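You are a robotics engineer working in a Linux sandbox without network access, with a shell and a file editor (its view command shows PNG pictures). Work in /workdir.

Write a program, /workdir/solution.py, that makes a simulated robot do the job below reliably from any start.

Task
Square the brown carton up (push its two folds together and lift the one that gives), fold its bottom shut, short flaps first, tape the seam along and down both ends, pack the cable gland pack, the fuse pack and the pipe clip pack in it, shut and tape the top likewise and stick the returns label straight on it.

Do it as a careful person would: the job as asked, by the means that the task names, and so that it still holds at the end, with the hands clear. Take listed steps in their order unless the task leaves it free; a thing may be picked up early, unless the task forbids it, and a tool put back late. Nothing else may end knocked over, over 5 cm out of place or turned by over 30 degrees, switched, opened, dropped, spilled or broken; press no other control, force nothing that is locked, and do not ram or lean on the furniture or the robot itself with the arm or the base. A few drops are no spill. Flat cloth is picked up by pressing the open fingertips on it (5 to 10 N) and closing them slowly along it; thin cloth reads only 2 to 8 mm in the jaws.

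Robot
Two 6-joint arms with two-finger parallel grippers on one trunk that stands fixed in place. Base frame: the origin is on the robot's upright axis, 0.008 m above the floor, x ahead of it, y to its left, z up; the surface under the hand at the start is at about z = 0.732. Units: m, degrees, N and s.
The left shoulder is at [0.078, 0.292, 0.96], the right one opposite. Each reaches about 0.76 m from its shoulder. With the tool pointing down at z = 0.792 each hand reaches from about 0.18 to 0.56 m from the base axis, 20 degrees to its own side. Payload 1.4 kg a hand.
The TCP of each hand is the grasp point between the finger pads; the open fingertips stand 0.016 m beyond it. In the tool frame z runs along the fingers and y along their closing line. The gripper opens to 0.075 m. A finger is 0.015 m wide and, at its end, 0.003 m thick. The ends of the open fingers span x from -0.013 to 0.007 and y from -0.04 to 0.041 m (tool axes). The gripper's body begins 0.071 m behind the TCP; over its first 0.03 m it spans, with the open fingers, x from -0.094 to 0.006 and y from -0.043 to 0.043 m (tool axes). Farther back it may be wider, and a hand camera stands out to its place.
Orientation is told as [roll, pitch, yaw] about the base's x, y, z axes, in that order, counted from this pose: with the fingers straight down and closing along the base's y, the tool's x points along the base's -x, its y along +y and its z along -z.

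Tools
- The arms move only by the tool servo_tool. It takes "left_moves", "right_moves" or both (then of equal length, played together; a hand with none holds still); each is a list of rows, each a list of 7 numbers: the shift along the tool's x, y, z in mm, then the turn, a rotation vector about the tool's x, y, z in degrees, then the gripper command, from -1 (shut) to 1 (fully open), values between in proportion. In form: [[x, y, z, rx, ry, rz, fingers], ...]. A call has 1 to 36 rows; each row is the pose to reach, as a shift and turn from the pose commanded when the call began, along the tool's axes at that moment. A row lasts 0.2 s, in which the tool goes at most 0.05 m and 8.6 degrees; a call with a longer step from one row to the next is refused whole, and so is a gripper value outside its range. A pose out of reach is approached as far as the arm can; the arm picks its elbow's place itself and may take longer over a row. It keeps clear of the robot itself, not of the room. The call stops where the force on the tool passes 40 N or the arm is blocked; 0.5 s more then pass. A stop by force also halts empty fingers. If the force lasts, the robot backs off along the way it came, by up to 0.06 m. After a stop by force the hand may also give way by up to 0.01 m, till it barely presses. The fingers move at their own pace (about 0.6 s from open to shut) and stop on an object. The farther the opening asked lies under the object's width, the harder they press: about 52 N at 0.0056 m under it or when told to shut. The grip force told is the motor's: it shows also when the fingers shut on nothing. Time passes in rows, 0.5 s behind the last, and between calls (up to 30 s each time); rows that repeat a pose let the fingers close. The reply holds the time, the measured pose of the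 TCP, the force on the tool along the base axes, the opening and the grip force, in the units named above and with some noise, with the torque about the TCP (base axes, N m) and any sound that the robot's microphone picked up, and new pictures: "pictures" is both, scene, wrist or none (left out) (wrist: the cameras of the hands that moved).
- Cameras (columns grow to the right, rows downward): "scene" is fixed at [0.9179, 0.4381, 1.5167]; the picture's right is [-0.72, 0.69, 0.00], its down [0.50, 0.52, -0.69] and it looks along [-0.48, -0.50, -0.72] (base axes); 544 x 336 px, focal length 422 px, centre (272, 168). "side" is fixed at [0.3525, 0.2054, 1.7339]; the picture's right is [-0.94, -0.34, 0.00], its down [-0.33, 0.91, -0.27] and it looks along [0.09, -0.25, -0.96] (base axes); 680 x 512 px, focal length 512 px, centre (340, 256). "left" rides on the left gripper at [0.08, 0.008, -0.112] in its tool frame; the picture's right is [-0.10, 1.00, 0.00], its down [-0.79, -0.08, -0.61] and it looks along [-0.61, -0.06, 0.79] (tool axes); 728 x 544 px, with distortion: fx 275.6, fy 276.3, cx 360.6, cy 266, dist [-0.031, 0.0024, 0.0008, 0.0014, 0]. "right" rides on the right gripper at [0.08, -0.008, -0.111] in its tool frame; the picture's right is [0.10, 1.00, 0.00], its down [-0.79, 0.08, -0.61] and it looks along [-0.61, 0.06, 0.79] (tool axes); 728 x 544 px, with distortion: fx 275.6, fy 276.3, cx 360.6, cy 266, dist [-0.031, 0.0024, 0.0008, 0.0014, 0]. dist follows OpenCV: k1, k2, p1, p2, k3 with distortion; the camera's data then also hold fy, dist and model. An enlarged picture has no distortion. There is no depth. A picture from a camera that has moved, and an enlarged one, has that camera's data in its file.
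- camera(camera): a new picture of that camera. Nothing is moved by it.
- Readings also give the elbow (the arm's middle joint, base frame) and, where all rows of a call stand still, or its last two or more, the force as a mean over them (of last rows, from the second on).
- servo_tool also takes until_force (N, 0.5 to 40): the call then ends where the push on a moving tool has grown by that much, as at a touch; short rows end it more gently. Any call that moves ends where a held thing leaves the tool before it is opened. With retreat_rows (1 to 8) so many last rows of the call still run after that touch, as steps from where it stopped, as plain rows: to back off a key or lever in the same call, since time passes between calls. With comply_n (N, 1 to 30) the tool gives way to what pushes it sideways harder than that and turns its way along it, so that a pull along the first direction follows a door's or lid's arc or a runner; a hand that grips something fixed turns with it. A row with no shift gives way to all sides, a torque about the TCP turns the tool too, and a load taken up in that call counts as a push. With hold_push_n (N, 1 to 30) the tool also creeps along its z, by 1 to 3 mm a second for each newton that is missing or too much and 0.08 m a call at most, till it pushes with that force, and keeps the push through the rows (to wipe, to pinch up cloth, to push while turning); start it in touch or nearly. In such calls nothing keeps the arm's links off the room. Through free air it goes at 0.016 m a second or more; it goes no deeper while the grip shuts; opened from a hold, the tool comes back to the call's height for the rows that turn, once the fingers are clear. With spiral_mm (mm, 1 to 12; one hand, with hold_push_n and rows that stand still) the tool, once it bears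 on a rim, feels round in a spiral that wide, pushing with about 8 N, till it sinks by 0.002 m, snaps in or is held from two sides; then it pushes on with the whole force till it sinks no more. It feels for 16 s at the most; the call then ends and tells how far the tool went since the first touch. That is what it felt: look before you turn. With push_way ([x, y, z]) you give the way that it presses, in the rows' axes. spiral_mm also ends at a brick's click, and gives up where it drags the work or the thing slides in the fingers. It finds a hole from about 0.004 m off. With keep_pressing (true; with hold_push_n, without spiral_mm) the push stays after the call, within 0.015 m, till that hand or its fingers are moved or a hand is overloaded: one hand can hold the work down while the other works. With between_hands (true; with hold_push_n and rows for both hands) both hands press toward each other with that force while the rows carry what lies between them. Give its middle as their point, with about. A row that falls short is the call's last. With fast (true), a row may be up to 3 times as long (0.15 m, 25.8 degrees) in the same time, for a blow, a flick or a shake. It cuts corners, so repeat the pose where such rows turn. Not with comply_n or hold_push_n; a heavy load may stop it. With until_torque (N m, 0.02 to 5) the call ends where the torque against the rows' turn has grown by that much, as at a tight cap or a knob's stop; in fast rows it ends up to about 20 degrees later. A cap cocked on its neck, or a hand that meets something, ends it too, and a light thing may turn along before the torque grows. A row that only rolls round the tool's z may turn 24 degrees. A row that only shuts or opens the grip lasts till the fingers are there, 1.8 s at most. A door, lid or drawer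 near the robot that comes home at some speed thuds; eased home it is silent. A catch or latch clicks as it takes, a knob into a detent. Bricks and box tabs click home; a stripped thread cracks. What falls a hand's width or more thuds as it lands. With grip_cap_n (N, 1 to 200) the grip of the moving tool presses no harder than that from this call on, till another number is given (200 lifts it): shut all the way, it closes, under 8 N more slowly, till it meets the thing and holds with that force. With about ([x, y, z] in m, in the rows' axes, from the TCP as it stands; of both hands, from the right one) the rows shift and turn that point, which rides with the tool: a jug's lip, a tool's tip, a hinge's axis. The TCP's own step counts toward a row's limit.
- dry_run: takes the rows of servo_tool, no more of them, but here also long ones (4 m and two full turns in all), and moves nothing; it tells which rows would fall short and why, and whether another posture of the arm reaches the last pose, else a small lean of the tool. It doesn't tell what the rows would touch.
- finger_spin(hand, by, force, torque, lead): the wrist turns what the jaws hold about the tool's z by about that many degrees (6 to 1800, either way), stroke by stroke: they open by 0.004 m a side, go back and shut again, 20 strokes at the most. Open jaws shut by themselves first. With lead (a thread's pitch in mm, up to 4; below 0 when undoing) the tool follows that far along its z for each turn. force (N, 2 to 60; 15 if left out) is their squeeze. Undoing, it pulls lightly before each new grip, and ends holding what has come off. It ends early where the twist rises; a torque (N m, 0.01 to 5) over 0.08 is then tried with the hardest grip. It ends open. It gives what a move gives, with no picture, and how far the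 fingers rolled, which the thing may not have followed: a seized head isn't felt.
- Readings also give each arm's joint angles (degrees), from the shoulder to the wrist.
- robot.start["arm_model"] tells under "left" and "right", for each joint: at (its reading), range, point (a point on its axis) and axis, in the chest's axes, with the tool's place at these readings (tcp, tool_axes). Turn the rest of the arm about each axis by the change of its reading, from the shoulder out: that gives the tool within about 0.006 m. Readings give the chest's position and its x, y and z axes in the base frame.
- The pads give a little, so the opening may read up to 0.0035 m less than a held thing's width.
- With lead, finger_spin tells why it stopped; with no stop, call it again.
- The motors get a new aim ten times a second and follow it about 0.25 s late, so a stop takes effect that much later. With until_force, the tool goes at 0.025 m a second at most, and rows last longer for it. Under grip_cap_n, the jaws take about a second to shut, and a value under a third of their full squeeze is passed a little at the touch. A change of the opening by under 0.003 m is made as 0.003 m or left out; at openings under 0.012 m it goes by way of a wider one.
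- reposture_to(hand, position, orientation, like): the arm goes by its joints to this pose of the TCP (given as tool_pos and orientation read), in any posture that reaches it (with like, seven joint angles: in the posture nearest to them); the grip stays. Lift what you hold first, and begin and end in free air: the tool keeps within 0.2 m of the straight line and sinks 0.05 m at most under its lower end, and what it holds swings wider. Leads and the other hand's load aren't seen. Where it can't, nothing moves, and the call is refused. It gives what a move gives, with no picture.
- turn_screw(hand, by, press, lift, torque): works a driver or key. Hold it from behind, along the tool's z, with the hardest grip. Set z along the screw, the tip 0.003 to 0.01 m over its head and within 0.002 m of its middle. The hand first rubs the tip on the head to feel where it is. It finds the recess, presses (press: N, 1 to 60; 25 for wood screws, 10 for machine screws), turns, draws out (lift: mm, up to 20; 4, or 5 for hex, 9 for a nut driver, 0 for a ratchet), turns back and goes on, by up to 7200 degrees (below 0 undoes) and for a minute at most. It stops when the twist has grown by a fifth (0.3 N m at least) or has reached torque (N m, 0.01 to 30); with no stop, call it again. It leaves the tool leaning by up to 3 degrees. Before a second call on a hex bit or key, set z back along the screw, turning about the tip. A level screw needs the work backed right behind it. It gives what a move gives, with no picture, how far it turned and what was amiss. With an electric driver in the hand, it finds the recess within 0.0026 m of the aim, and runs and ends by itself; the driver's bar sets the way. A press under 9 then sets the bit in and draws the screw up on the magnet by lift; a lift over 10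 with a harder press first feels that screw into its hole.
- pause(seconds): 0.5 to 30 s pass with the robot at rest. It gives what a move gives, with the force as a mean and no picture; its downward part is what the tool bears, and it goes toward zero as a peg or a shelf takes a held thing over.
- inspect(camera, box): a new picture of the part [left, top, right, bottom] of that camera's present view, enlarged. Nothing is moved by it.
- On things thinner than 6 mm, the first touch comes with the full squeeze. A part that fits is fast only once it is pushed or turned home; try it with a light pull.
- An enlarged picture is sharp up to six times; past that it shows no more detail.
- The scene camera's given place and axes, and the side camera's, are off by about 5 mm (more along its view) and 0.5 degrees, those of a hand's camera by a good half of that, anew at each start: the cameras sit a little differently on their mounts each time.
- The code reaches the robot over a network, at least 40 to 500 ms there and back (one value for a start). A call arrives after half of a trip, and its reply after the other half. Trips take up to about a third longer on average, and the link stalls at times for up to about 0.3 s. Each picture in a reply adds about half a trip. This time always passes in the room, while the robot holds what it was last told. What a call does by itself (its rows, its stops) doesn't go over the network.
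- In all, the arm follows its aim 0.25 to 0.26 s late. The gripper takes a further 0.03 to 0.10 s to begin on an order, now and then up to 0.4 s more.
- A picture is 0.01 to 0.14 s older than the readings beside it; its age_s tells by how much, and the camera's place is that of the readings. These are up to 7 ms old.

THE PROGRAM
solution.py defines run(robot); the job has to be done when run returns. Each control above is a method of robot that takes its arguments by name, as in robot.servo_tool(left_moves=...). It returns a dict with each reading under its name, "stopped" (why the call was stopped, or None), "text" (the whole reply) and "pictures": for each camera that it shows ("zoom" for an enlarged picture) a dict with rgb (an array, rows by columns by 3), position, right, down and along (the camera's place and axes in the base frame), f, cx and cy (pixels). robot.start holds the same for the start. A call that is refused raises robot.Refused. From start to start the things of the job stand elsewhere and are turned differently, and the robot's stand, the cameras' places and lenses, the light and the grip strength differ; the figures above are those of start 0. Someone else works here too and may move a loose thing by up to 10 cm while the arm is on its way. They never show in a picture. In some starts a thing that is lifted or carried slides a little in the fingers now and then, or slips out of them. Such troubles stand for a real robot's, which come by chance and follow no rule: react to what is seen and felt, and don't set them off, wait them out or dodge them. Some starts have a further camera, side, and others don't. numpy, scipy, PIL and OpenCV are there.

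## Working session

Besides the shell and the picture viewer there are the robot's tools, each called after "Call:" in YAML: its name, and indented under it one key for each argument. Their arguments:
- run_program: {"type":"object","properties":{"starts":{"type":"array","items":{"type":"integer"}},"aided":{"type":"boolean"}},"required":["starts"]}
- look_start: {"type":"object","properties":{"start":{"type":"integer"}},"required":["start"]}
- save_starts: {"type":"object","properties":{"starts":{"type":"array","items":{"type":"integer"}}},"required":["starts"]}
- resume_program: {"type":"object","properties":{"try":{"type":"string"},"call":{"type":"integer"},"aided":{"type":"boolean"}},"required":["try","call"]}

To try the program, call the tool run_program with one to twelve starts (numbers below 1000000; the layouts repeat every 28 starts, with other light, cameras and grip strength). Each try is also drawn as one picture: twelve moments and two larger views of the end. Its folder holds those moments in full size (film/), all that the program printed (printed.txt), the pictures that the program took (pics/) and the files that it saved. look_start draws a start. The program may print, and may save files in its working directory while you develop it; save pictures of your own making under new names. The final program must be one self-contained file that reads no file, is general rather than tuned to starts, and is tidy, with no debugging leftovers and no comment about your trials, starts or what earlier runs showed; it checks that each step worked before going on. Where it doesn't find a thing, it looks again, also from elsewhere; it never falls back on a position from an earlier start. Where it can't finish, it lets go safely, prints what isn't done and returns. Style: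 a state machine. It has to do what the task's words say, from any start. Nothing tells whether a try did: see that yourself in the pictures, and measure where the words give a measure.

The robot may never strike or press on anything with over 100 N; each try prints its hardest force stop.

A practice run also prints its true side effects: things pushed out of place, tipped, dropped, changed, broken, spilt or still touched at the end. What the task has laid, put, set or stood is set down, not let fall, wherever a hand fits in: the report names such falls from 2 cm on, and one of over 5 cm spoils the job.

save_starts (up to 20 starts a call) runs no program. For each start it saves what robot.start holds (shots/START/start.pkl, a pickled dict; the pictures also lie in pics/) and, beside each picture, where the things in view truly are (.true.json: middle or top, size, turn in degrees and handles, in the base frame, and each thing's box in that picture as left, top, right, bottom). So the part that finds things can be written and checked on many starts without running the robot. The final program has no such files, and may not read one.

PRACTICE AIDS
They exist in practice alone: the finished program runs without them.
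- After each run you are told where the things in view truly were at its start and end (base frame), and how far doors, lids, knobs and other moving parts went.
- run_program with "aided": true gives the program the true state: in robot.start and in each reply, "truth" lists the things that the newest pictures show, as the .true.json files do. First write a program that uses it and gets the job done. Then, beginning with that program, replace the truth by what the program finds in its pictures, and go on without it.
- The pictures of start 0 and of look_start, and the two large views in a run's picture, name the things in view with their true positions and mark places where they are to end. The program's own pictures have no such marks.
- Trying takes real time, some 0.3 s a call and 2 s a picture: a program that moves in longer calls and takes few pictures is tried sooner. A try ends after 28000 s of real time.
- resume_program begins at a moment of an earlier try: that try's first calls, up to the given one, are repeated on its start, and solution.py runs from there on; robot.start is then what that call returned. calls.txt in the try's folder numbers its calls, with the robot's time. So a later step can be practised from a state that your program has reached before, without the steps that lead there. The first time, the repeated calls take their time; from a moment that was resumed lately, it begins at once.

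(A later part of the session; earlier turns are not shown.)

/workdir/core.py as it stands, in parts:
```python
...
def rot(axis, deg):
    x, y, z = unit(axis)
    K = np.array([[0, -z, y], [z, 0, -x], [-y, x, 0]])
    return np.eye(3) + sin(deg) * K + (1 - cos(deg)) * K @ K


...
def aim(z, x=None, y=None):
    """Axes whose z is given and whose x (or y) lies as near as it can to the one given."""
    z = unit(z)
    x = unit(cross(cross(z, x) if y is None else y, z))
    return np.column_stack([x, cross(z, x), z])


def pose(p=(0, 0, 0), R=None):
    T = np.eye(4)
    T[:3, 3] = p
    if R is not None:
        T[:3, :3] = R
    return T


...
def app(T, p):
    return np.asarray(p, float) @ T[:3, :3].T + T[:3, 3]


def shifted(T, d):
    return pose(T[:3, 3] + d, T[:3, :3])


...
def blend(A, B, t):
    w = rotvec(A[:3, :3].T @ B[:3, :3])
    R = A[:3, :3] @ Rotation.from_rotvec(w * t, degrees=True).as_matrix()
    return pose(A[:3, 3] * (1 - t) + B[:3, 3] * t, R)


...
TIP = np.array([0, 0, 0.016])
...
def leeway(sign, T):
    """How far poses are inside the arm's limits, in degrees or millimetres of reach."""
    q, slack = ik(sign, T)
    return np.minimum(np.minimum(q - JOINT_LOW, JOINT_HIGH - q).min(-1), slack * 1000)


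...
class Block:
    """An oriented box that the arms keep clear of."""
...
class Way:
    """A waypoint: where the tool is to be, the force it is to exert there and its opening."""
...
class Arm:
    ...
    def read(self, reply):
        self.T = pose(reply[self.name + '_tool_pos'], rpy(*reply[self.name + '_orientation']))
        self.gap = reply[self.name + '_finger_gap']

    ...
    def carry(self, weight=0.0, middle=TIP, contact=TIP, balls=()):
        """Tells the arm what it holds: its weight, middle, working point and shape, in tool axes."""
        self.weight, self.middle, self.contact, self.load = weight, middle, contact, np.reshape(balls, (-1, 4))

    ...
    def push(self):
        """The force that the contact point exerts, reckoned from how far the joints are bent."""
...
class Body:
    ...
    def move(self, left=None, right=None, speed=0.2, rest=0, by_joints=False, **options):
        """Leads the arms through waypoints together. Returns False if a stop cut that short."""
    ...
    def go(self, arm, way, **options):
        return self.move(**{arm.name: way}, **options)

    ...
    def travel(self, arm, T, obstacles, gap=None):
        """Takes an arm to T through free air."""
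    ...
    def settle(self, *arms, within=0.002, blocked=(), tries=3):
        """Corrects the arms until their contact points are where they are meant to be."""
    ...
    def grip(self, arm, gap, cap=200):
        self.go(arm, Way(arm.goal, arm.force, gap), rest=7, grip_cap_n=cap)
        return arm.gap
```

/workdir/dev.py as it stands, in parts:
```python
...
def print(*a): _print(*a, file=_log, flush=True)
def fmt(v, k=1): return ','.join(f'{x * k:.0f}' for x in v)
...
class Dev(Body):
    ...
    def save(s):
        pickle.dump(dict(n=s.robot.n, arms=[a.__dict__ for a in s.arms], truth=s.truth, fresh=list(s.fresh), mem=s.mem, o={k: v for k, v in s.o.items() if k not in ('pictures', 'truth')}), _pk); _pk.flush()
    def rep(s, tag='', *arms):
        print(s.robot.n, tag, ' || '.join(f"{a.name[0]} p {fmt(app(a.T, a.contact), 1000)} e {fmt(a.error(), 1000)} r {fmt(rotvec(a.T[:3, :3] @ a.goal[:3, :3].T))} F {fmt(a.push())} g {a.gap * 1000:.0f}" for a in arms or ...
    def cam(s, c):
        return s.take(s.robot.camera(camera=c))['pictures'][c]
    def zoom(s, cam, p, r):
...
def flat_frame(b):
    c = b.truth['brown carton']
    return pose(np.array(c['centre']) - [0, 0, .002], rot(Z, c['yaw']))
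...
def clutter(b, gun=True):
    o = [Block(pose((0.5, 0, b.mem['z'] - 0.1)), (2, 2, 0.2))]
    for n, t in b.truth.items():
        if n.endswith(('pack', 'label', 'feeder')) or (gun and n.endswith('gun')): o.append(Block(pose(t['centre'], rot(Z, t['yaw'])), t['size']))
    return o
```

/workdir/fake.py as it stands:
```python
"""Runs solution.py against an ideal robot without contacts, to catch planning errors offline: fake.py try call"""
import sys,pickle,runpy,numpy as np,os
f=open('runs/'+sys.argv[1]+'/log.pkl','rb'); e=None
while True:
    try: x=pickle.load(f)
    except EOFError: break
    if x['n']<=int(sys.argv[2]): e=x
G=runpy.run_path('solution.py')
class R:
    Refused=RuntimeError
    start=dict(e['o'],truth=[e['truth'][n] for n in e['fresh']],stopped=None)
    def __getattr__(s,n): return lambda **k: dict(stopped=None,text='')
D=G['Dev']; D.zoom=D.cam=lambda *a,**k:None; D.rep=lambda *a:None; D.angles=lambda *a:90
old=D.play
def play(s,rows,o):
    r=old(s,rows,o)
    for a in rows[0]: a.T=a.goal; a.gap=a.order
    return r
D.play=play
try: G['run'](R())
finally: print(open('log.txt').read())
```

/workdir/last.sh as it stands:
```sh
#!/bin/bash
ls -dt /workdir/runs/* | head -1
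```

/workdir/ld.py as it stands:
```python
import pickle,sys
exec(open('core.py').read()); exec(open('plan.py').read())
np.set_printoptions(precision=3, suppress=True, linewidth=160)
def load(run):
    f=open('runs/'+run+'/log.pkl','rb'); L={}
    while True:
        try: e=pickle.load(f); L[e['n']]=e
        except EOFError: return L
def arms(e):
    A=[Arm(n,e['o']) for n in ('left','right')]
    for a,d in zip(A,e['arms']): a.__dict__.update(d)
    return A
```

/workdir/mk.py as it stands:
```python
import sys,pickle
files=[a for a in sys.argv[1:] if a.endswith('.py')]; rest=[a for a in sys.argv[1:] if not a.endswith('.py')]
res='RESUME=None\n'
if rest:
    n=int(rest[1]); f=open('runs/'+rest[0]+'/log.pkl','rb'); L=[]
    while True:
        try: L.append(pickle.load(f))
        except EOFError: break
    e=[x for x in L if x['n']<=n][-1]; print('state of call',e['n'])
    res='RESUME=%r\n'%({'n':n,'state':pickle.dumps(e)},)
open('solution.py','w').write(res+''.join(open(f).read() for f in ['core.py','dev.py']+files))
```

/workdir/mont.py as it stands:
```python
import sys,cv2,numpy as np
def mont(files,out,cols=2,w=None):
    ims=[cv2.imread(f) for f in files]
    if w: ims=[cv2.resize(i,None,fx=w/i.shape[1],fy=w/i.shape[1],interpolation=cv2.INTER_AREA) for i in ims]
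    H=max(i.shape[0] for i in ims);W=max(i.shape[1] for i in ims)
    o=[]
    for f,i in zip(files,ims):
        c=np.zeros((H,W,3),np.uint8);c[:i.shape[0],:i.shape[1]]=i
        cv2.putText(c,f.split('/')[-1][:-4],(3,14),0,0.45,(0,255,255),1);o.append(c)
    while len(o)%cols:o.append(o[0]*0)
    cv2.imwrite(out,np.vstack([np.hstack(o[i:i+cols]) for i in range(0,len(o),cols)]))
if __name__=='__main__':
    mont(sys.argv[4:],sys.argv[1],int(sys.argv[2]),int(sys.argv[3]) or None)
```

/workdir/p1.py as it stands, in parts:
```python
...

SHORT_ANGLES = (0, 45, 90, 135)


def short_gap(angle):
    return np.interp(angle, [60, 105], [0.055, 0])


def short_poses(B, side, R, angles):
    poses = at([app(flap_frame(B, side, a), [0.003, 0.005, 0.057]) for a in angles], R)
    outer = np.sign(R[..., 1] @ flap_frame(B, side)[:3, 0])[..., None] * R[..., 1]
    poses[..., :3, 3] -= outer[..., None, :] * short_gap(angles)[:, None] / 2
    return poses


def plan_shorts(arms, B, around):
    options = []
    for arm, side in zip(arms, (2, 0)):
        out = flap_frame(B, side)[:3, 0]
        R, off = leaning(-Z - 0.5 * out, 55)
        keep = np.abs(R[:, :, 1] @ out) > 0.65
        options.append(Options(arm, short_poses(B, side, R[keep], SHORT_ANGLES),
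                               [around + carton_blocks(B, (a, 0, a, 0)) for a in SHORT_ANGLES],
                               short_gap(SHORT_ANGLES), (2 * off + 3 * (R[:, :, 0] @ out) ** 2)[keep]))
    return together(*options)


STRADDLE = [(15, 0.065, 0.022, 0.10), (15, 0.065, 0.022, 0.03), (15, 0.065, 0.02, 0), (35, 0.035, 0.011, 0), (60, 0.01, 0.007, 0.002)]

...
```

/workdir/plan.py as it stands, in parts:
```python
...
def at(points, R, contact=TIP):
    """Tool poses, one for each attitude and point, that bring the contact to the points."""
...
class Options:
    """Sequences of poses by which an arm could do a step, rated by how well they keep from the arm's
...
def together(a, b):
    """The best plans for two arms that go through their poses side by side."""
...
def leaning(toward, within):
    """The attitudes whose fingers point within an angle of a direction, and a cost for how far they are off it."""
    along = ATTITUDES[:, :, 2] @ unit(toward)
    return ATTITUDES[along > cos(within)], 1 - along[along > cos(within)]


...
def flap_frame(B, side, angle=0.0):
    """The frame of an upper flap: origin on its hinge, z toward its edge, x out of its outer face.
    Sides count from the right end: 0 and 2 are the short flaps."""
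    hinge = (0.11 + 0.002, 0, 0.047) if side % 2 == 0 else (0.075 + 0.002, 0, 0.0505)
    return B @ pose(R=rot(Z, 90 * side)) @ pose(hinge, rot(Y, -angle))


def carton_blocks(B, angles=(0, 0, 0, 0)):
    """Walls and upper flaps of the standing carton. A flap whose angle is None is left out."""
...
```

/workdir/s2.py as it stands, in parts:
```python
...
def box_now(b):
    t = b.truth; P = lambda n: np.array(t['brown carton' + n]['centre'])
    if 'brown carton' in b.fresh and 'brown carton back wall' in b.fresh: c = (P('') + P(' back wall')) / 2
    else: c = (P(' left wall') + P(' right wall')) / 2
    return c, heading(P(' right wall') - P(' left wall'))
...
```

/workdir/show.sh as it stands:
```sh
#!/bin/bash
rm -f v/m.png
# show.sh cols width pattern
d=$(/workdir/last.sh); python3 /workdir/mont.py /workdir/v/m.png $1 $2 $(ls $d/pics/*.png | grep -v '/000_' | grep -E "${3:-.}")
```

```bash
cd /workdir && cat > map2.py <<'EOF'
import sys,time
exec(open('ld.py').read()); exec(open('p1.py').read())
A=arms(load('028_start22')[30])
def row(args):
    z,yaw,x,f=args; out=[]
    for y in (0.05,0,-0.05,-0.1,-0.15,-0.2):
        B=pose([x,y,z],rot(Z,yaw)); T=[Block(pose((0.5,0,0.64)),(2,2,.2))]
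        try: out.append('%3.1f'%sum(p.cost for p in globals()[f](A,B,T)))
        except Setback as e: s=str(e); out.append(' '+('xx' if 'other' in s else s[4]+('R' if 'reach' in s else 'o')))
    return ' '.join(out)
from multiprocessing import Pool
with Pool(2) as P:
  for yaw in (-60,-50,-40,-30):
    print('yaw',yaw,' y=.05 .. -.2 | shorts up, low | longs up, low')
    xs=(0.4,0.45,0.5,0.55,0.6)
    r=P.map(row,[(z,yaw,x,f) for x in xs for f in ('plan_shorts','plan_longs') for z in (0.867,0.795)])
    for i,x in enumerate(xs): print('%.2f'%x,' | '.join(r[4*i:4*i+4]))
EOF
export OMP_NUM_THREADS=1 OPENBLAS_NUM_THREADS=1; time python3 map2.py; cat top.py
```

```text
yaw -60  y=.05 .. -.2 | shorts up, low | longs up, low
0.40 7.1 7.1 7.0 7.1 7.5 8.5 | 6.9 6.9 6.8 6.7 6.7 6.8 | 4.5 3.8 3.5 3.4 3.3 3.2 |  lo  lo  lo 6.4 4.6 3.6
0.45 7.7 7.7 7.7 7.7 7.8  lo | 7.0 7.0 7.0 6.9 6.9 7.6 | 3.9 4.2 4.1 3.4 3.3 3.3 |  lo  lo 6.1 4.5 3.7 3.3
0.50 7.8 7.7 7.7 7.8  lo  lo | 7.7 7.7 7.7 7.7 7.7  lo | 5.8 4.8 4.3 3.9 3.7 3.7 | 5.8 4.7 4.0 3.8 3.3 3.1
0.55  ro  ro 9.8  lo  lo  lo | 8.8 7.9 7.7 7.8  lo  lo | 7.9 8.0 5.6 4.9 4.2 4.1 | 5.2 5.5 5.2 3.9 3.7 3.4
0.60  ro  ro  lo  lo  lo  lo |  ro  ro  ro  lo  lo  lo |  ro  ro  ro 6.8 5.6 5.0 |  ro  ro 6.4 5.0 4.4 4.2
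yaw -50  y=.05 .. -.2 | shorts up, low | longs up, low
0.40 7.2 7.8 7.1 7.2 7.5 10.4 | 6.9 6.8 6.8 6.8 6.8 6.9 | 5.8 4.3 3.7 3.5 3.4 3.4 |  lo  lo  lo 6.1 4.6 3.5
0.45 9.1 9.1 8.2 8.5 9.7  lo | 7.1 6.9 6.8 6.9 7.0 8.8 | 5.1 4.2 4.0 3.6 3.5 3.5 |  lo  lo 6.5 4.9 3.8 3.4
0.50  ro  ro 10.1 10.4  lo  lo | 9.2 9.1 9.0 8.3 9.3  lo | 6.9 6.0 3.9 3.8 3.7 3.7 |  lo 6.9 4.8 3.9 3.5 3.3
0.55  ro  ro  ro  lo  lo  lo |  ro  ro  ro  ro  lo  lo |  ro 6.5 5.9 4.5 4.4 3.7 | 7.7 6.3 4.3 4.2 3.6 3.7
0.60  ro  ro  lo  lo  lo  lo |  ro  ro  ro  lo  lo  lo |  ro  ro 7.0 6.1 6.0 4.9 |  ro 7.0 6.1 4.7 4.4 3.9
yaw -40  y=.05 .. -.2 | shorts up, low | longs up, low
0.40 8.5 8.6 8.9 9.5  xx  xx | 7.3 7.2 7.2 7.3 7.6 8.1 | 7.3 4.6 3.5 3.3 3.2 3.4 |  lo  lo  lo 5.3 3.7 3.2
0.45  ro 12.1  xx  xx  xx  lo | 8.5 8.4 8.5 8.7 9.4  xx | 5.4 4.3 4.0 3.5 3.4 3.4 |  lo  lo 6.0 4.4 3.7 3.2
0.50  ro  ro  ro  ro  lo  lo |  ro  ro  xx  xx  xx  lo | 6.6 5.0 4.4 4.1 3.8 3.7 |  lo 6.8 5.0 3.7 3.3 3.1
0.55  ro  ro  ro  lo  lo  lo |  ro  ro  ro  ro  lo  lo | 7.2 6.3 4.9 4.7 4.5 4.0 | 8.8 5.9 5.1 4.0 3.8 3.7
0.60  rR  ro  lo  lo  lo  lo |  ro  ro  ro  lo  lo  lo |  ro  ro 6.2 6.1 5.0 4.8 |  ro 6.6 5.3 4.8 4.6 4.5
yaw -30  y=.05 .. -.2 | shorts up, low | longs up, low
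0.40 9.3 8.5 8.7 9.6  xx  xx | 7.8 7.1 7.0 7.1 7.3 8.0 | 5.4 4.0 3.6 3.4 3.5 3.4 |  lo  lo 5.3 3.9 3.2 3.1
0.45  ro  xx  xx  xx  xx  xx | 10.6 9.4 8.4 8.8 10.4  xx | 4.9 3.8 3.7 3.6 3.5 3.5 |  lo  lo 5.2 3.7 3.3 3.2
0.50  ro  ro  xx  xx  xx  lo |  ro  xx  xx  xx  xx  xx | 5.8 4.6 4.2 3.6 3.6 3.6 |  lo 6.0 4.6 3.7 3.4 3.3
0.55  ro  ro  ro  ro  lo  lo |  ro  ro  ro  xx  xx  lo |  ro 6.8 5.2 4.2 4.2 4.0 | 8.2 5.6 4.3 3.7 3.6 3.5
0.60  rR  lo  lo  lo  lo  lo |  rR  ro  ro  lo  lo  lo |  ro  ro 7.4 6.7 5.8 4.9 |  ro 7.4 5.5 4.4 4.2 4.2
import pickle,cv2,numpy as np,json,glob
def proj(c,P):
    d=P-c['position']; z=d@c['along']
    return c['cx']+c['f']*(d@c['right'])/z, c['cy']+c['f']*(d@c['down'])/z
res=0.0038
xs=np.arange(1.0,0.1,-res); ys=np.arange(0.65,-0.8,-res)
ims=[]
for s in range(28):
    d=pickle.load(open(f'shots/{s}/start.pkl','rb'))
    T={t['name']:t for f in glob.glob(f'shots/{s}/pics/*.true.json') for t in json.load(open(f))['things']}
    z=T['fuse pack']['foot_top_z'][0]
    P=np.stack([*np.meshgrid(xs,ys,indexing='ij'),np.full((len(xs),len(ys)),z)],-1)
    out=np.zeros(P.shape,np.uint8)
    for cam in ('scene','side'):
        c=d['pictures'][cam]; u,v=proj(c,P); H,W=c['rgb'].shape[:2]
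        im=cv2.remap(c['rgb'][:,:,::-1],u.astype('f4'),v.astype('f4'),cv2.INTER_LINEAR)
        ok=(u>0)&(v>0)&(u<W-1)&(v<H-1); out[ok]=im[ok]
    px=lambda x,y:(int((0.65-y)/res),int((1-x)/res))
    for y in (0.3,-0.3): cv2.circle(out,px(0.06,y),int(0.486/res),(0,255,0),1)
    cv2.line(out,px(0.1,0),px(1,0),(255,255,0),1)
    cv2.putText(out,str(s),(5,20),0,0.7,(0,255,255),2); ims.append(out)
cv2.imwrite('v/m.png',np.vstack([np.hstack(ims[i:i+4]) for i in range(0,28,4)]))
real	0m31.762s
user	0m56.532s
sys	0m2.074s
```

```bash
cd /workdir && python3 top.py && python3 -c "
from PIL import Image; print(Image.open('v/m.png').size)"
```

```text
(1528, 1659)
```

View /workdir/v/m.png

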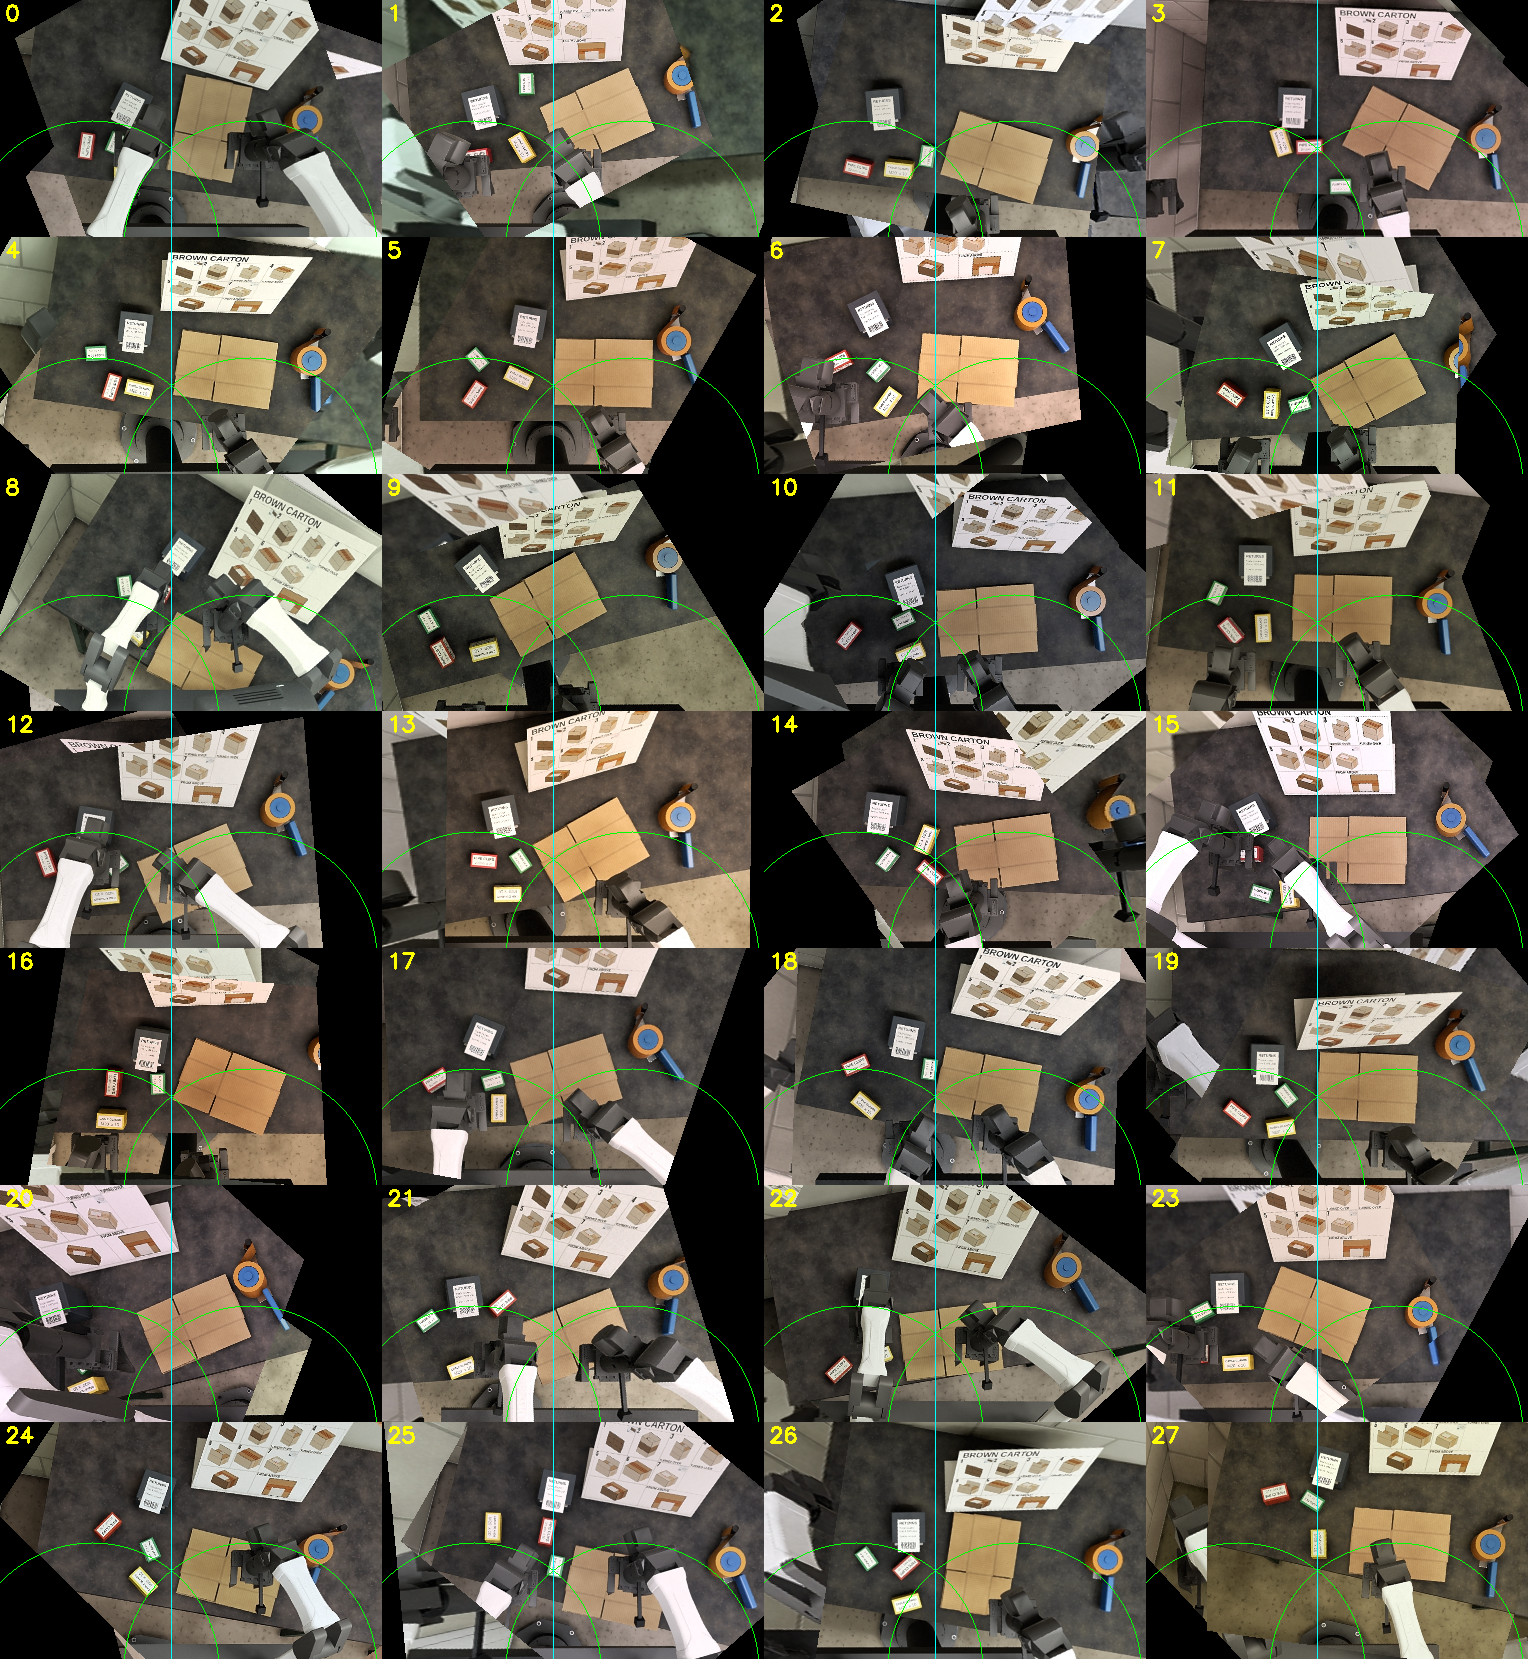

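```bash
cd /workdir && python3 - <<'EOF'
s=open('p1.py').read()
a=s.index('SHORT_ANGLES ='); b=s.index('STRADDLE =')
s=s[:a]+'''def short_gap(angle):
    return np.interp(angle, [60, 100], [0.05, 0])


def short_poses(B, side, R, angles):
    poses = at([app(flap_frame(B, side, a), [0.003, 0, 0.057]) + 0.012 * B[:3, 1] for a in angles], R)
    outer = np.sign(R[..., 1] @ flap_frame(B, side)[:3, 0])[..., None] * R[..., 1]
    poses[..., :3, 3] -= outer[..., None, :] * short_gap(angles)[:, None] / 2
    return poses


def plan_shorts(arms, B, around):
    options, angles = [], (0, 60, 90, 120)
    obstacles = [around + carton_blocks(B, (None, 0, None, 0))] * len(angles)
    for arm, side in zip(arms, (2, 0)):
        out = flap_frame(B, side)[:3, 0]
        R, off = leaning(-Z - 0.5 * out, 55)
        keep = (np.abs(R[:, :, 1] @ out) > 0.65) & (R[:, :, 2] @ out < 0.2)
        options.append(Options(arm, short_poses(B, side, R[keep], angles), obstacles, short_gap(angles),
                               (2 * off + 3 * (R[:, :, 0] @ out) ** 2)[keep]))
    return together(*options)


'''+s[b:]
open('p1.py','w').write(s)
EOF
cat > t.py <<'EOF'
exec(open('ld.py').read()); exec(open('p1.py').read())
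A=arms(load('028_start22')[30])
T=[Block(pose((0.5,0,0.64)),(2,2,.2))]
for z in (0.867,0.795):
 for x in (0.42,0.47,0.52,0.56):
  B=pose([x,-0.11,z],rot(Z,-50))
  try:
    P=plan_shorts(A,B,T)
    d=[(cdist(a[:,:3],b[:,:3])-a[:,3:]-b[:,3]) for a,b in zip(P[0].balls,P[1].balls)]
    print(z,x,[(round(float(p.cost),1),(B[:3,:3].T@p.poses[0,:3,2]).round(1),(B[:3,:3].T@p.poses[0,:3,0]).round(1),leeway(a.sign,p.poses).min().round().item()) for p,a in zip(P,A)],np.min(d).round(3))
  except Setback as e: print(z,x,e)
EOF
python3 t.py
```

```text
0.867 0.42 [(2.3, array([ 0.6, -0.3, -0.8]), array([ 0. ,  0.9, -0.4]), 33.0), (2.8, array([-0.4,  0.5, -0.8]), array([ 0.4, -0.6, -0.6]), 22.0)] 0.034
0.867 0.47 [(1.6, array([ 0.6, -0.3, -0.8]), array([-0.2,  0.9, -0.5]), 42.0), (3.4, array([-0.5,  0.6, -0.6]), array([ 0.1, -0.7, -0.7]), 20.0)] 0.046
0.867 0.52 [(3.5, array([ 0.6, -0.3, -0.8]), array([-0.2,  0.9, -0.5]), 34.0), (5.1, array([ 0.2,  0.5, -0.9]), array([-0.1, -0.9, -0.5]), 12.0)] 0.01
0.867 0.56 the right arm has no room
0.795 0.42 [(1.6, array([ 0.6, -0.3, -0.8]), array([-0.2,  0.9, -0.5]), 47.0), (2.3, array([-0.6,  0.5, -0.6]), array([ 0.3, -0.6, -0.7]), 21.0)] 0.049
0.795 0.47 [(1.6, array([ 0.6, -0.3, -0.8]), array([-0.2,  0.9, -0.5]), 42.0), (2.8, array([-0.6,  0.5, -0.6]), array([ 0.3, -0.6, -0.7]), 11.0)] 0.049
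0.795 0.52 [(1.6, array([ 0.6, -0.3, -0.8]), array([-0.2,  0.9, -0.5]), 38.0), (3.4, array([-0.5,  0.6, -0.6]), array([ 0.1, -0.7, -0.7]), 19.0)] 0.046
0.795 0.56 [(3.5, array([ 0.6, -0.3, -0.8]), array([-0.2,  0.9, -0.5]), 29.0), (5.6, array([ 0.2,  0.5, -0.9]), array([-0.1, -0.9, -0.5]), 8.0)] 0.01
```

```bash
cd /workdir && cat > p2.py <<'EOF'


def resting(B, table, lift=0.0):
    """The carton, shut at its -z end, raised or lowered until it stands on the table."""
    corners = np.array([(0, y, z) for y in (-0.079, 0.079) for z in (-0.0525, 0.1255)])
    return shifted(B, (table + lift - app(B, corners)[:, 2].min()) * Z)


def quarter_turn(B, there, table):
    lifts = [(0, 0), (0, 0), (0.15, 0.02), (0.4, 0.02), (0.6, 0.02), (0.85, 0.02), (1, 0.01), (1, 0), (1, 0)]
    return [resting(blend(B, there, t), table, lift) for t, lift in lifts]


def plan_turn(arms, path, around):
    """The left hand turns the carton with two fingertips on an end wall; a right fingertip is the axle."""
    left, right = arms
    offs = [0.03] + [0] * (len(path) - 2) + [0.03]
    obstacles = [around + [Block(B, (0.228, 0.158, 0.178), (0, 0, 0.0365))] for B in path]
    ways = [(spin, tilt) for spin in range(0, 360, 10) for tilt in (-45, -30, -15, 10, 18, 26)]
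    poses = []
    for spin, tilt in ways:
        R = rot(X, spin) @ rot(Y, 90 + tilt)
        corner = R @ [0.011 if tilt < 0 else -0.004, 0, 0.016]
        poses.append([B @ pose([-0.114 - off, 0, 0] - corner, R) for B, off in zip(path, offs)])
    R, off = leaning(-path[0][:3, 0] - path[-1][:3, 0], 68)
    points = [app(B, [0.114 + off, 0, 0.005]) for B, off in zip(path, offs)]
    return together(Options(left, poses, obstacles, 0.06), Options(right, at(points, R), obstacles, 0, off))
EOF
cat > t.py <<'EOF'
exec(open('ld.py').read()); exec(open('p1.py').read()); exec(open('p2.py').read())
A=arms(load('028_start22')[30])
T=[Block(pose((0.5,0,0.64)),(2,2,.2))]
for yaw in (-50,-70):
 for x in (0.40,0.46,0.52,0.56):
  for d in (1,-1):
   out=[]
   for k in (0,1):
    B=pose([x,-0.11,.8],rot(Z,yaw)@rot(X,180+90*d*k)); B1=B@pose(R=rot(X,90*d))
    try:
      P=plan_turn(A,quarter_turn(B,B1,0.74),T)
      out+=[(round(float(p.cost),1),int(leeway(a.sign,p.poses).min()),round(float(B[:3,0]@p.poses[0,:3,2]),2)) for p,a in zip(P,A)]
    except Setback as e: out.append(str(e))
   print(yaw,x,d,out)
EOF
python3 t.py
```

```text
-50 0.4 1 [(0.7, 12, 0.9), (0.6, 28, -0.57), 'the left arm has no room']
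-50 0.4 -1 [(0.6, 14, 0.9), (0.6, 28, -0.57), 'the left arm has no room']
-50 0.46 1 [(0.3, 22, 0.9), (0.7, 22, -0.57), (1.0, 13, 0.9), (0.8, 18, -0.53)]
-50 0.46 -1 [(0.3, 22, 0.9), (0.7, 22, -0.57), (0.8, 14, 0.9), (0.9, 21, -0.57)]
-50 0.52 1 [(0.2, 27, 0.9), (1.2, 22, -0.43), (0.7, 21, 0.9), (1.2, 16, -0.43)]
-50 0.52 -1 [(0.3, 32, 0.9), (1.3, 23, -0.43), (0.5, 21, 0.9), (1.7, 15, -0.53)]
-50 0.56 1 [(0.2, 32, 0.9), (1.5, 18, -0.38), (0.6, 20, 0.9), (1.5, 18, -0.38)]
-50 0.56 -1 [(0.2, 21, 0.95), (2.1, 8, -0.52), (0.5, 29, 0.9), (2.2, 18, -0.38)]
-70 0.4 1 [(0.5, 16, 0.9), (0.3, 28, -0.76), (1.1, 12, 0.9), (0.3, 28, -0.76)]
-70 0.4 -1 [(0.5, 14, 0.95), (0.3, 28, -0.76), (0.7, 16, 0.9), (0.3, 28, -0.76)]
-70 0.46 1 [(0.5, 15, 0.9), (0.4, 21, -0.76), (0.9, 15, 0.9), (0.3, 25, -0.76)]
-70 0.46 -1 [(0.3, 18, 0.95), (0.4, 21, -0.76), (0.7, 15, 0.9), (0.3, 26, -0.76)]
-70 0.52 1 [(0.4, 18, 0.9), (0.4, 28, -0.66), (0.6, 18, 0.9), (0.4, 28, -0.66)]
-70 0.52 -1 [(0.3, 20, 0.95), (0.5, 28, -0.66), (0.6, 18, 0.9), (0.5, 18, -0.76)]
-70 0.56 1 [(0.4, 22, 0.9), (0.5, 28, -0.66), (0.7, 18, 0.9), (0.6, 21, -0.65)]
-70 0.56 -1 [(0.3, 19, 0.98), (0.5, 25, -0.66), (0.6, 22, 0.9), (0.7, 22, -0.65)]
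```

```bash
cd /workdir && grep -n "pick_gun" e*.py | head -3; cat > e12.py <<'EOF'
def turn(b, B, there, around, f=7):
    L, R = b.arms; path = quarter_turn(B, there, b.mem['z'])
    P, Q = plan_turn(b.arms, path, around); print(P.cost, Q.cost)
    O = around + [Block(B, (0.228, 0.158, 0.178), (0, 0, 0.0365))]
    b.travel(R, Q.poses[0], O, 0); b.travel(L, P.poses[0], O, 0.06); b.settle(L, R)
    def ways(ks, f, w=0.5): return [[Way(p.poses[k], s * f * path[k][:3, 0] + w * Z) for k in ks] for p, s in ((P, 1), (Q, -1))]
    b.move(*ways([1], 0, 0), speed=0.06); b.rep(); b.angles()
    b.move(*ways([1], 3, 0)); b.move(*ways([1], f, 0)); b.rep(); b.angles()
    for ks in ((2, 3), (4, 5, 6), (7,)):
        b.move(*ways(ks, f), speed=0.06); b.rep(); b.angles(); b.zoom('scene', B[:3, 3], 0.25)
    b.move(*ways([7], 3, 0)); b.move(*ways([7], 0, 0)); b.move(*ways([8], 0, 0), speed=0.06); b.angles()
    print('want', fmt(app(path[-1], [0, 0, 0]), 1000), 'is', box_now(b))
    return path[-1]
def run(robot):
    b = Dev(robot); L, R = b.arms; z = b.mem['z']
    B = pose([0.392, -0.0945, z + 0.1265], rot(Z, -70) @ rot(X, 180))
    G = pose([0.40, -0.50, z], rot(Z, 50)); P = G @ b.mem['H']; b.mem['G'] = G
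    O = clutter(b, False)
    b.travel(R, shifted(P, 0.05 * Z), O + [Block(B, (0.24, 0.17, 0.26))])
    b.go(R, shifted(P, 0.004 * Z), speed=0.04); R.carry(); b.grip(R, 0.05); b.go(R, shifted(P, 0.08 * Z))
    O = O + [Block(G, (0.3, 0.13, 0.06), (-0.038, -0.003, 0.03))]
    B = turn(b, B, pose([0.42, -0.1, 0.8], rot(Z, -62) @ rot(X, 90)), O)
    B = turn(b, B, pose([0.46, -0.12, 0.8], rot(Z, -50)), O)
    b.mem['B'] = B; b.cam('scene'); b.save()
EOF
python3 mk.py plan.py p1.py p2.py s2.py e12.py 056_start22 174 && python3 fake.py 056_start22 174 | cut -c1-100
```

```text
state of call 174
SOUND 174 ['snap']
0.4638440053033607 0.4024606917764881
want 420,-100,821 is (array([ 0.392, -0.095,  0.869]), np.float64(-69.53413694022488))
1.3033595849034196 0.9470053041210524
want 460,-120,794 is (array([ 0.392, -0.095,  0.869]), np.float64(-69.53413694022488))
```

Call:
resume_program:
  try: "056_start22"
  call: 174
  aided: true

```text
start 22: the program ran to its end; ended at 521 s after 37 calls; force stops 0; side effects: none; picture: runs/057_start22/film.png
truly, at the start (base frame, m): brown carton middle [0.388, 0.018, 0.744], turned -83.0 degrees; cable gland pack middle [0.334, 0.222, 0.762], turned -67.0 degrees; brown carton inside top [0.344, 0.013, 0.821], turned -83.0 degrees; fuse pack middle [0.437, 0.199, 0.752], turned -172.0 degrees; pipe clip pack middle [0.287, 0.366, 0.761], turned -46.0 degrees; returns label middle [0.553, 0.252, 0.817], turned -97.0 degrees; brown carton front bottom flap middle [0.3, 0.008, 0.744], turned to 0.0 degrees (shut 90.0, open 0.0); brown carton left bottom flap middle [0.299, 0.043, 0.751], turned to 0.0 degrees (shut 90.0, open 0.0); brown carton back bottom flap middle [0.318, -0.141, 0.753], turned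 to 0.0 degrees (shut 90.0, open 0.0); brown carton right bottom flap middle [0.326, -0.176, 0.747], turned to -0.0 degrees (shut 90.0, open 0.0); brown carton left wall middle [0.384, 0.053, 0.751], turned to 2.0 degrees (shut 90.0, open 0.0); brown carton back wall middle [0.406, -0.13, 0.753], turned to 178.0 degrees (shut 90.0, open 0.0); brown carton right wall middle [0.411, -0.166, 0.747], turned to 2.0 degrees (shut 90.0, open 0.0); brown carton front top flap middle [0.476, 0.029, 0.744], turned to 0.0 degrees (shut 90.0, open 0.0); brown carton left top flap middle [0.468, 0.064, 0.751], turned to 0.0 degrees (shut 90.0, open 0.0); brown carton back top flap middle [0.494, -0.12, 0.753], turned to 0.0 degrees (shut 90.0, open 0.0)
truly, at the end (base frame, m): brown carton middle [0.507, -0.076, 0.898], turned -50.0 degrees; cable gland pack middle [0.334, 0.222, 0.762], turned -67.0 degrees; brown carton inside top [0.541, -0.047, 0.821], turned -50.0 degrees; fuse pack middle [0.437, 0.199, 0.752], turned -172.0 degrees; pipe clip pack middle [0.287, 0.366, 0.761], turned -46.0 degrees; returns label middle [0.553, 0.252, 0.817], turned -97.0 degrees; brown carton right top flap middle [0.516, -0.218, 0.821], turned to 1.5 degrees (shut 90.0, open 0.0); brown carton left top flap middle [0.372, -0.049, 0.821], turned to 1.2 degrees (shut 90.0, open 0.0); brown carton left wall middle [0.436, 0.006, 0.821], turned to 87.5 degrees (shut 90.0, open 0.0); brown carton right wall middle [0.581, -0.164, 0.821], turned to 87.5 degrees (shut 90.0, open 0.0); brown carton left bottom flap middle [0.497, 0.008, 0.822], turned to 89.9 degrees (shut 90.0, open 0.0); brown carton right bottom flap middle [0.592, -0.104, 0.819], turned to 89.9 degrees (shut 90.0, open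 0.0); brown carton back top flap middle [0.443, -0.139, 0.745], turned to 1.2 degrees (shut 90.0, open 0.0); brown carton back wall middle [0.511, -0.081, 0.744], turned to 92.5 degrees (shut 90.0, open 0.0); brown carton front top flap middle [0.439, -0.134, 0.897], turned to 1.2 degrees (shut 90.0, open 0.0); brown carton back bottom flap middle [0.549, -0.048, 0.782], turned to 90.2 degrees (shut 90.0, open 0.0)
truly, parts that move: brown carton front bottom flap turns from 90 (shut) to 0 (open) degrees: 0 at the start, 0 to 89.9 on the way, 89.9 at the end; brown carton left bottom flap turns from 90 (shut) to 0 (open) degrees: 0 at the start, 0 to 90 on the way, 89.9 at the end; brown carton back bottom flap turns from 90 (shut) to 0 (open) degrees: 0 at the start, 0 to 90.3 on the way, 90.2 at the end; brown carton right bottom flap turns from 90 (shut) to 0 (open) degrees: -0 at the start, -0 to 90 on the way, 89.9 at the end; brown carton left wall turns from 90 (shut) to 0 (open) degrees: 2 at the start, 2 to 87.5 on the way, 87.5 at the end; brown carton back wall turns from 90 (shut) to 0 (open) degrees: 178 at the start, 92.5 to 178 on the way, 92.5 at the end; brown carton right wall turns from 90 (shut) to 0 (open) degrees: 2 at the start, 2 to 87.5 on the way, 87.5 at the end; brown carton front top flap turns from 90 (shut) to 0 (open) degrees: 0 at the start, 0 to 1.4 on the way, 1.2 at the end
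```

```bash
cd /workdir && cat $(./last.sh)/log.txt | cut -c1-140; ./show.sh 4 380
```

```text
SOUND 174 ['snap']
0.4638440053033607 0.4024606917764881
182  l p 357,13,865 e 4,-2,1 r -0,-0,-0 F 3,-5,-4 g 60 || r p 431,-203,860 e -0,-1,-3 r -0,0,-0 F 0,1,0 g 0
182      wall 87.4 bbf=90 fbf=90 ftf=1 lbf=90 rbf=90 ('318,-118,869', -70.0, 90)
184  l p 357,11,866 e 3,-4,2 r -1,-1,-0 F 4,-8,-1 g 60 || r p 428,-200,861 e -3,2,-2 r 0,0,-0 F -2,7,0 g 0
184      wall 87.4 bbf=90 fbf=90 ftf=1 lbf=90 rbf=90 ('321,-120,869', -67.0, 90)
185  l p 357,5,907 e -0,-4,4 r -1,-1,-1 F 1,-3,2 g 60 || r p 442,-201,911 e -3,2,2 r 1,1,0 F -3,6,0 g 0
185      wall 87.4 bbf=90 fbf=90 lbf=90 rbf=90 ('324,-126,870', -65.0, 90)
188  l p 382,2,864 e 20,2,35 r -4,-8,0 F 2,-10,-6 g 60 || r p 470,-203,833 e 0,0,2 r 1,0,-0 F -3,7,-0 g 0
188      wall 87.4 bbf=90 fbf=90 lbf=90 rbf=90 ('335,-128,869', -70.0, 90)
190  l p 382,2,850 e 19,1,30 r -3,-7,1 F 2,-9,-6 g 60 || r p 469,-203,824 e -0,0,3 r 1,-0,-0 F -3,7,-0 g 0
190      wall 87.4 bbf=90 fbf=90 lbf=90 rbf=90 ('334,-129,869', -69.0, 90)
194      wall 87.4 bbf=90 ftf=1 lbf=90 rbf=90 ('333,-132,869', -68.0, 90)
want 420,-100,821 is (array([ 0.405, -0.106,  0.869]), np.float64(-67.67557302918605))
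1.3033595849034196 0.9470053041210524
199  l p 366,4,817 e -1,1,-1 r -0,0,0 F 1,-1,-1 g 60 || r p 470,-204,821 e 1,-1,-0 r 0,-0,-0 F -0,1,-1 g 0
199      wall 87.4 bbf=90 ftf=1 lbf=90 rbf=90 ('333,-131,869', -67.0, 90)
201  l p 367,1,820 e -0,-2,2 r -1,-0,-0 F 4,-7,-2 g 60 || r p 464,-199,824 e -5,4,3 r 1,1,0 F -2,6,-1 g 0
201      wall 87.4 bbf=90 ftf=1 lbf=90 ltf=3 rbf=90 ('341,-137,869', -60.0, 90)
202  l p 372,-15,851 e -1,-4,3 r -1,-1,-1 F 3,-5,1 g 60 || r p 491,-202,868 e -3,4,3 r 1,1,0 F -4,6,-0 g 0
202      wall 87.4 bbf=90 ftf=1 lbf=90 ltf=2 rbf=90 ('363,-146,918', -55.0, 99)
204  l p 392,-34,821 e 9,-1,19 r -2,-4,-0 F 5,-8,-2 g 60 || r p 540,-203,824 e 7,5,15 r 2,-2,-0 F -5,5,-2 g 0
204      wall 87.4 bbf=90 btf=6 ftf=1 lbf=90 rbf=90 rtf=2 ('467,-112,931', -49.0, 152)
206  l p 394,-35,819 e 10,-1,27 r -3,-4,-0 F 5,-9,-3 g 61 || r p 541,-204,818 e 8,4,18 r 2,-2,-0 F -6,5,-3 g 0
206      wall 87.4 bbf=90 btf=6 ftf=1 lbf=90 ltf=-2 rbf=90 rtf=2 ('470,-111,930', -49.0, 153)
210      wall 87.5 bbf=90 btf=1 ftf=1 lbf=90 ltf=1 rbf=90 rtf=2 ('507,-76,898', -50.0, 180)
want 460,-120,794 is (array([ 0.509, -0.079,  0.821]), np.float64(-49.53777250790666))
```

View /workdir/v/m.png

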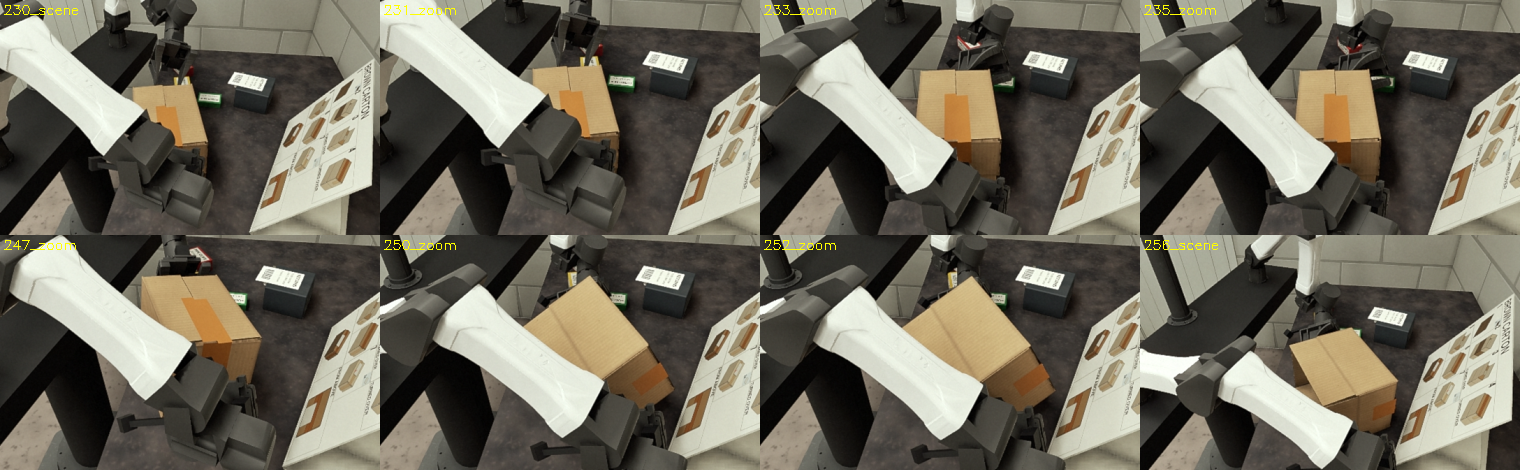

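```bash
cd /workdir && cat > e13.py <<'EOF'
def run(robot):
    b = Dev(robot); L, R = b.arms; C = flat_frame(b); cx, cy = C[:3, 0], C[:3, 1]
    P = at([app(C, [0.24, 0, u]) for u in (0.05, 0.008)], C[:3, :3] @ aim([-0.5, 0, -1], x=-Y))
    b.go(R, Way(P[0], gap=0.075)); b.go(R, [P[1], Way(P[1], -25 * Z)], speed=0.04)
    for name, Rt in (('end', np.eye(3)), ('-x26', rot(Y, 26)), ('+x20', rot(Y, -20)), ('side40', rot(X, 40))):
        A = C[:3, :3] @ aim(-Z, x=-Y) @ Rt
        for pn, p in (('shortwall', (-0.03, -0.015)), ('longwall', (0.08, -0.015)), ('shortflap', (-0.03, -0.11))):
            P = at([app(C, [*p, u]) for u in (0.035, 0.008)], A)
            b.go(L, Way(P[0], gap=0)); b.go(L, [P[1], Way(P[1], -7 * Z)], speed=0.04)
            p0 = app(L.T, TIP); out = []
            for f in (1.5, 3, 4.5):
                b.go(L, Way(P[1], -7 * Z + f * cy), rest=5)
                out.append('d %.1f F %.1f/%.1f' % (1000 * (app(L.T, TIP) - p0) @ cy, L.push() @ cy, -L.push()[2]))
            print(name, A[:, 2].round(1), pn, 'z %.1f' % (1000 * (p0[2] - C[2, 3])), *out)
            b.go(L, [Way(P[1], -7 * Z), P[1], P[0]])
    b.angles()
EOF
python3 mk.py plan.py e13.py
```

```text
(no output)
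```

Call:
run_program:
  starts: [22]
  aided: true

```text
start 22: the program ran to its end; ended at 123 s after 74 calls; force stops 0; side effects: none; picture: runs/058_start22/film.png
truly, at the start (base frame, m): brown carton middle [0.388, 0.018, 0.744], turned -83.0 degrees; cable gland pack middle [0.334, 0.222, 0.762], turned -67.0 degrees; brown carton inside top [0.344, 0.013, 0.821], turned -83.0 degrees; fuse pack middle [0.437, 0.199, 0.752], turned -172.0 degrees; pipe clip pack middle [0.287, 0.366, 0.761], turned -46.0 degrees; returns label middle [0.553, 0.252, 0.817], turned -97.0 degrees; brown carton front bottom flap middle [0.3, 0.008, 0.744], turned to 0.0 degrees (shut 90.0, open 0.0); brown carton left bottom flap middle [0.299, 0.043, 0.751], turned to 0.0 degrees (shut 90.0, open 0.0); brown carton back bottom flap middle [0.318, -0.141, 0.753], turned to 0.0 degrees (shut 90.0, open 0.0); brown carton right bottom flap middle [0.326, -0.176, 0.747], turned to -0.0 degrees (shut 90.0, open 0.0); brown carton left wall middle [0.384, 0.053, 0.751], turned to 2.0 degrees (shut 90.0, open 0.0); brown carton back wall middle [0.406, -0.13, 0.753], turned to 178.0 degrees (shut 90.0, open 0.0); brown carton right wall middle [0.411, -0.166, 0.747], turned to 2.0 degrees (shut 90.0, open 0.0); brown carton front top flap middle [0.476, 0.029, 0.744], turned to 0.0 degrees (shut 90.0, open 0.0); brown carton left top flap middle [0.468, 0.064, 0.751], turned to 0.0 degrees (shut 90.0, open 0.0); brown carton back top flap middle [0.494, -0.12, 0.753], turned to 0.0 degrees (shut 90.0, open 0.0)
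truly, at the end (base frame, m): brown carton middle [0.422, 0.015, 0.744], turned -84.0 degrees; cable gland pack middle [0.334, 0.222, 0.762], turned -67.0 degrees; brown carton inside top [0.377, 0.011, 0.821], turned -84.0 degrees; fuse pack middle [0.437, 0.199, 0.752], turned -172.0 degrees; pipe clip pack middle [0.287, 0.366, 0.761], turned -46.0 degrees; returns label middle [0.553, 0.252, 0.817], turned -97.0 degrees; brown carton right wall middle [0.44, -0.169, 0.747], turned to 2.0 degrees (shut 90.0, open 0.0); brown carton left bottom flap middle [0.334, 0.042, 0.75], turned to 0.2 degrees (shut 90.0, open 0.0); brown carton front bottom flap middle [0.333, 0.006, 0.744], turned to 0.0 degrees (shut 90.0, open 0.0); brown carton right bottom flap middle [0.356, -0.177, 0.747], turned to -0.0 degrees (shut 90.0, open 0.0); brown carton back wall middle [0.437, -0.134, 0.753], turned to 178.0 degrees (shut 90.0, open 0.0); brown carton back bottom flap middle [0.348, -0.143, 0.753], turned to 0.0 degrees (shut 90.0, open 0.0); brown carton right top flap middle [0.525, -0.16, 0.747], turned to -0.0 degrees (shut 90.0, open 0.0); brown carton back top flap middle [0.525, -0.125, 0.753], turned to 0.0 degrees (shut 90.0, open 0.0); brown carton left wall middle [0.418, 0.05, 0.751], turned to 2.0 degrees (shut 90.0, open 0.0); brown carton left top flap middle [0.503, 0.059, 0.751], turned to 0.0 degrees (shut 90.0, open 0.0)
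truly, parts that move: brown carton front bottom flap turns from 90 (shut) to 0 (open) degrees: 0 at the start, 0 to 0 on the way, 0 at the end; brown carton left bottom flap turns from 90 (shut) to 0 (open) degrees: 0 at the start, 0 to 0.4 on the way, 0.2 at the end; brown carton back bottom flap turns from 90 (shut) to 0 (open) degrees: 0 at the start, 0 to 0 on the way, 0 at the end; brown carton right bottom flap turns from 90 (shut) to 0 (open) degrees: -0 at the start, -0 to -0 on the way, -0 at the end; brown carton left wall turns from 90 (shut) to 0 (open) degrees: 2 at the start, 2 to 2 on the way, 2 at the end; brown carton back wall turns from 90 (shut) to 0 (open) degrees: 178 at the start, 178 to 178 on the way, 178 at the end; brown carton right wall turns from 90 (shut) to 0 (open) degrees: 2 at the start, 2 to 2 on the way, 2 at the end; brown carton front top flap turns from 90 (shut) to 0 (open) degrees: 0 at the start, 0 to 0 on the way, 0 at the end
```

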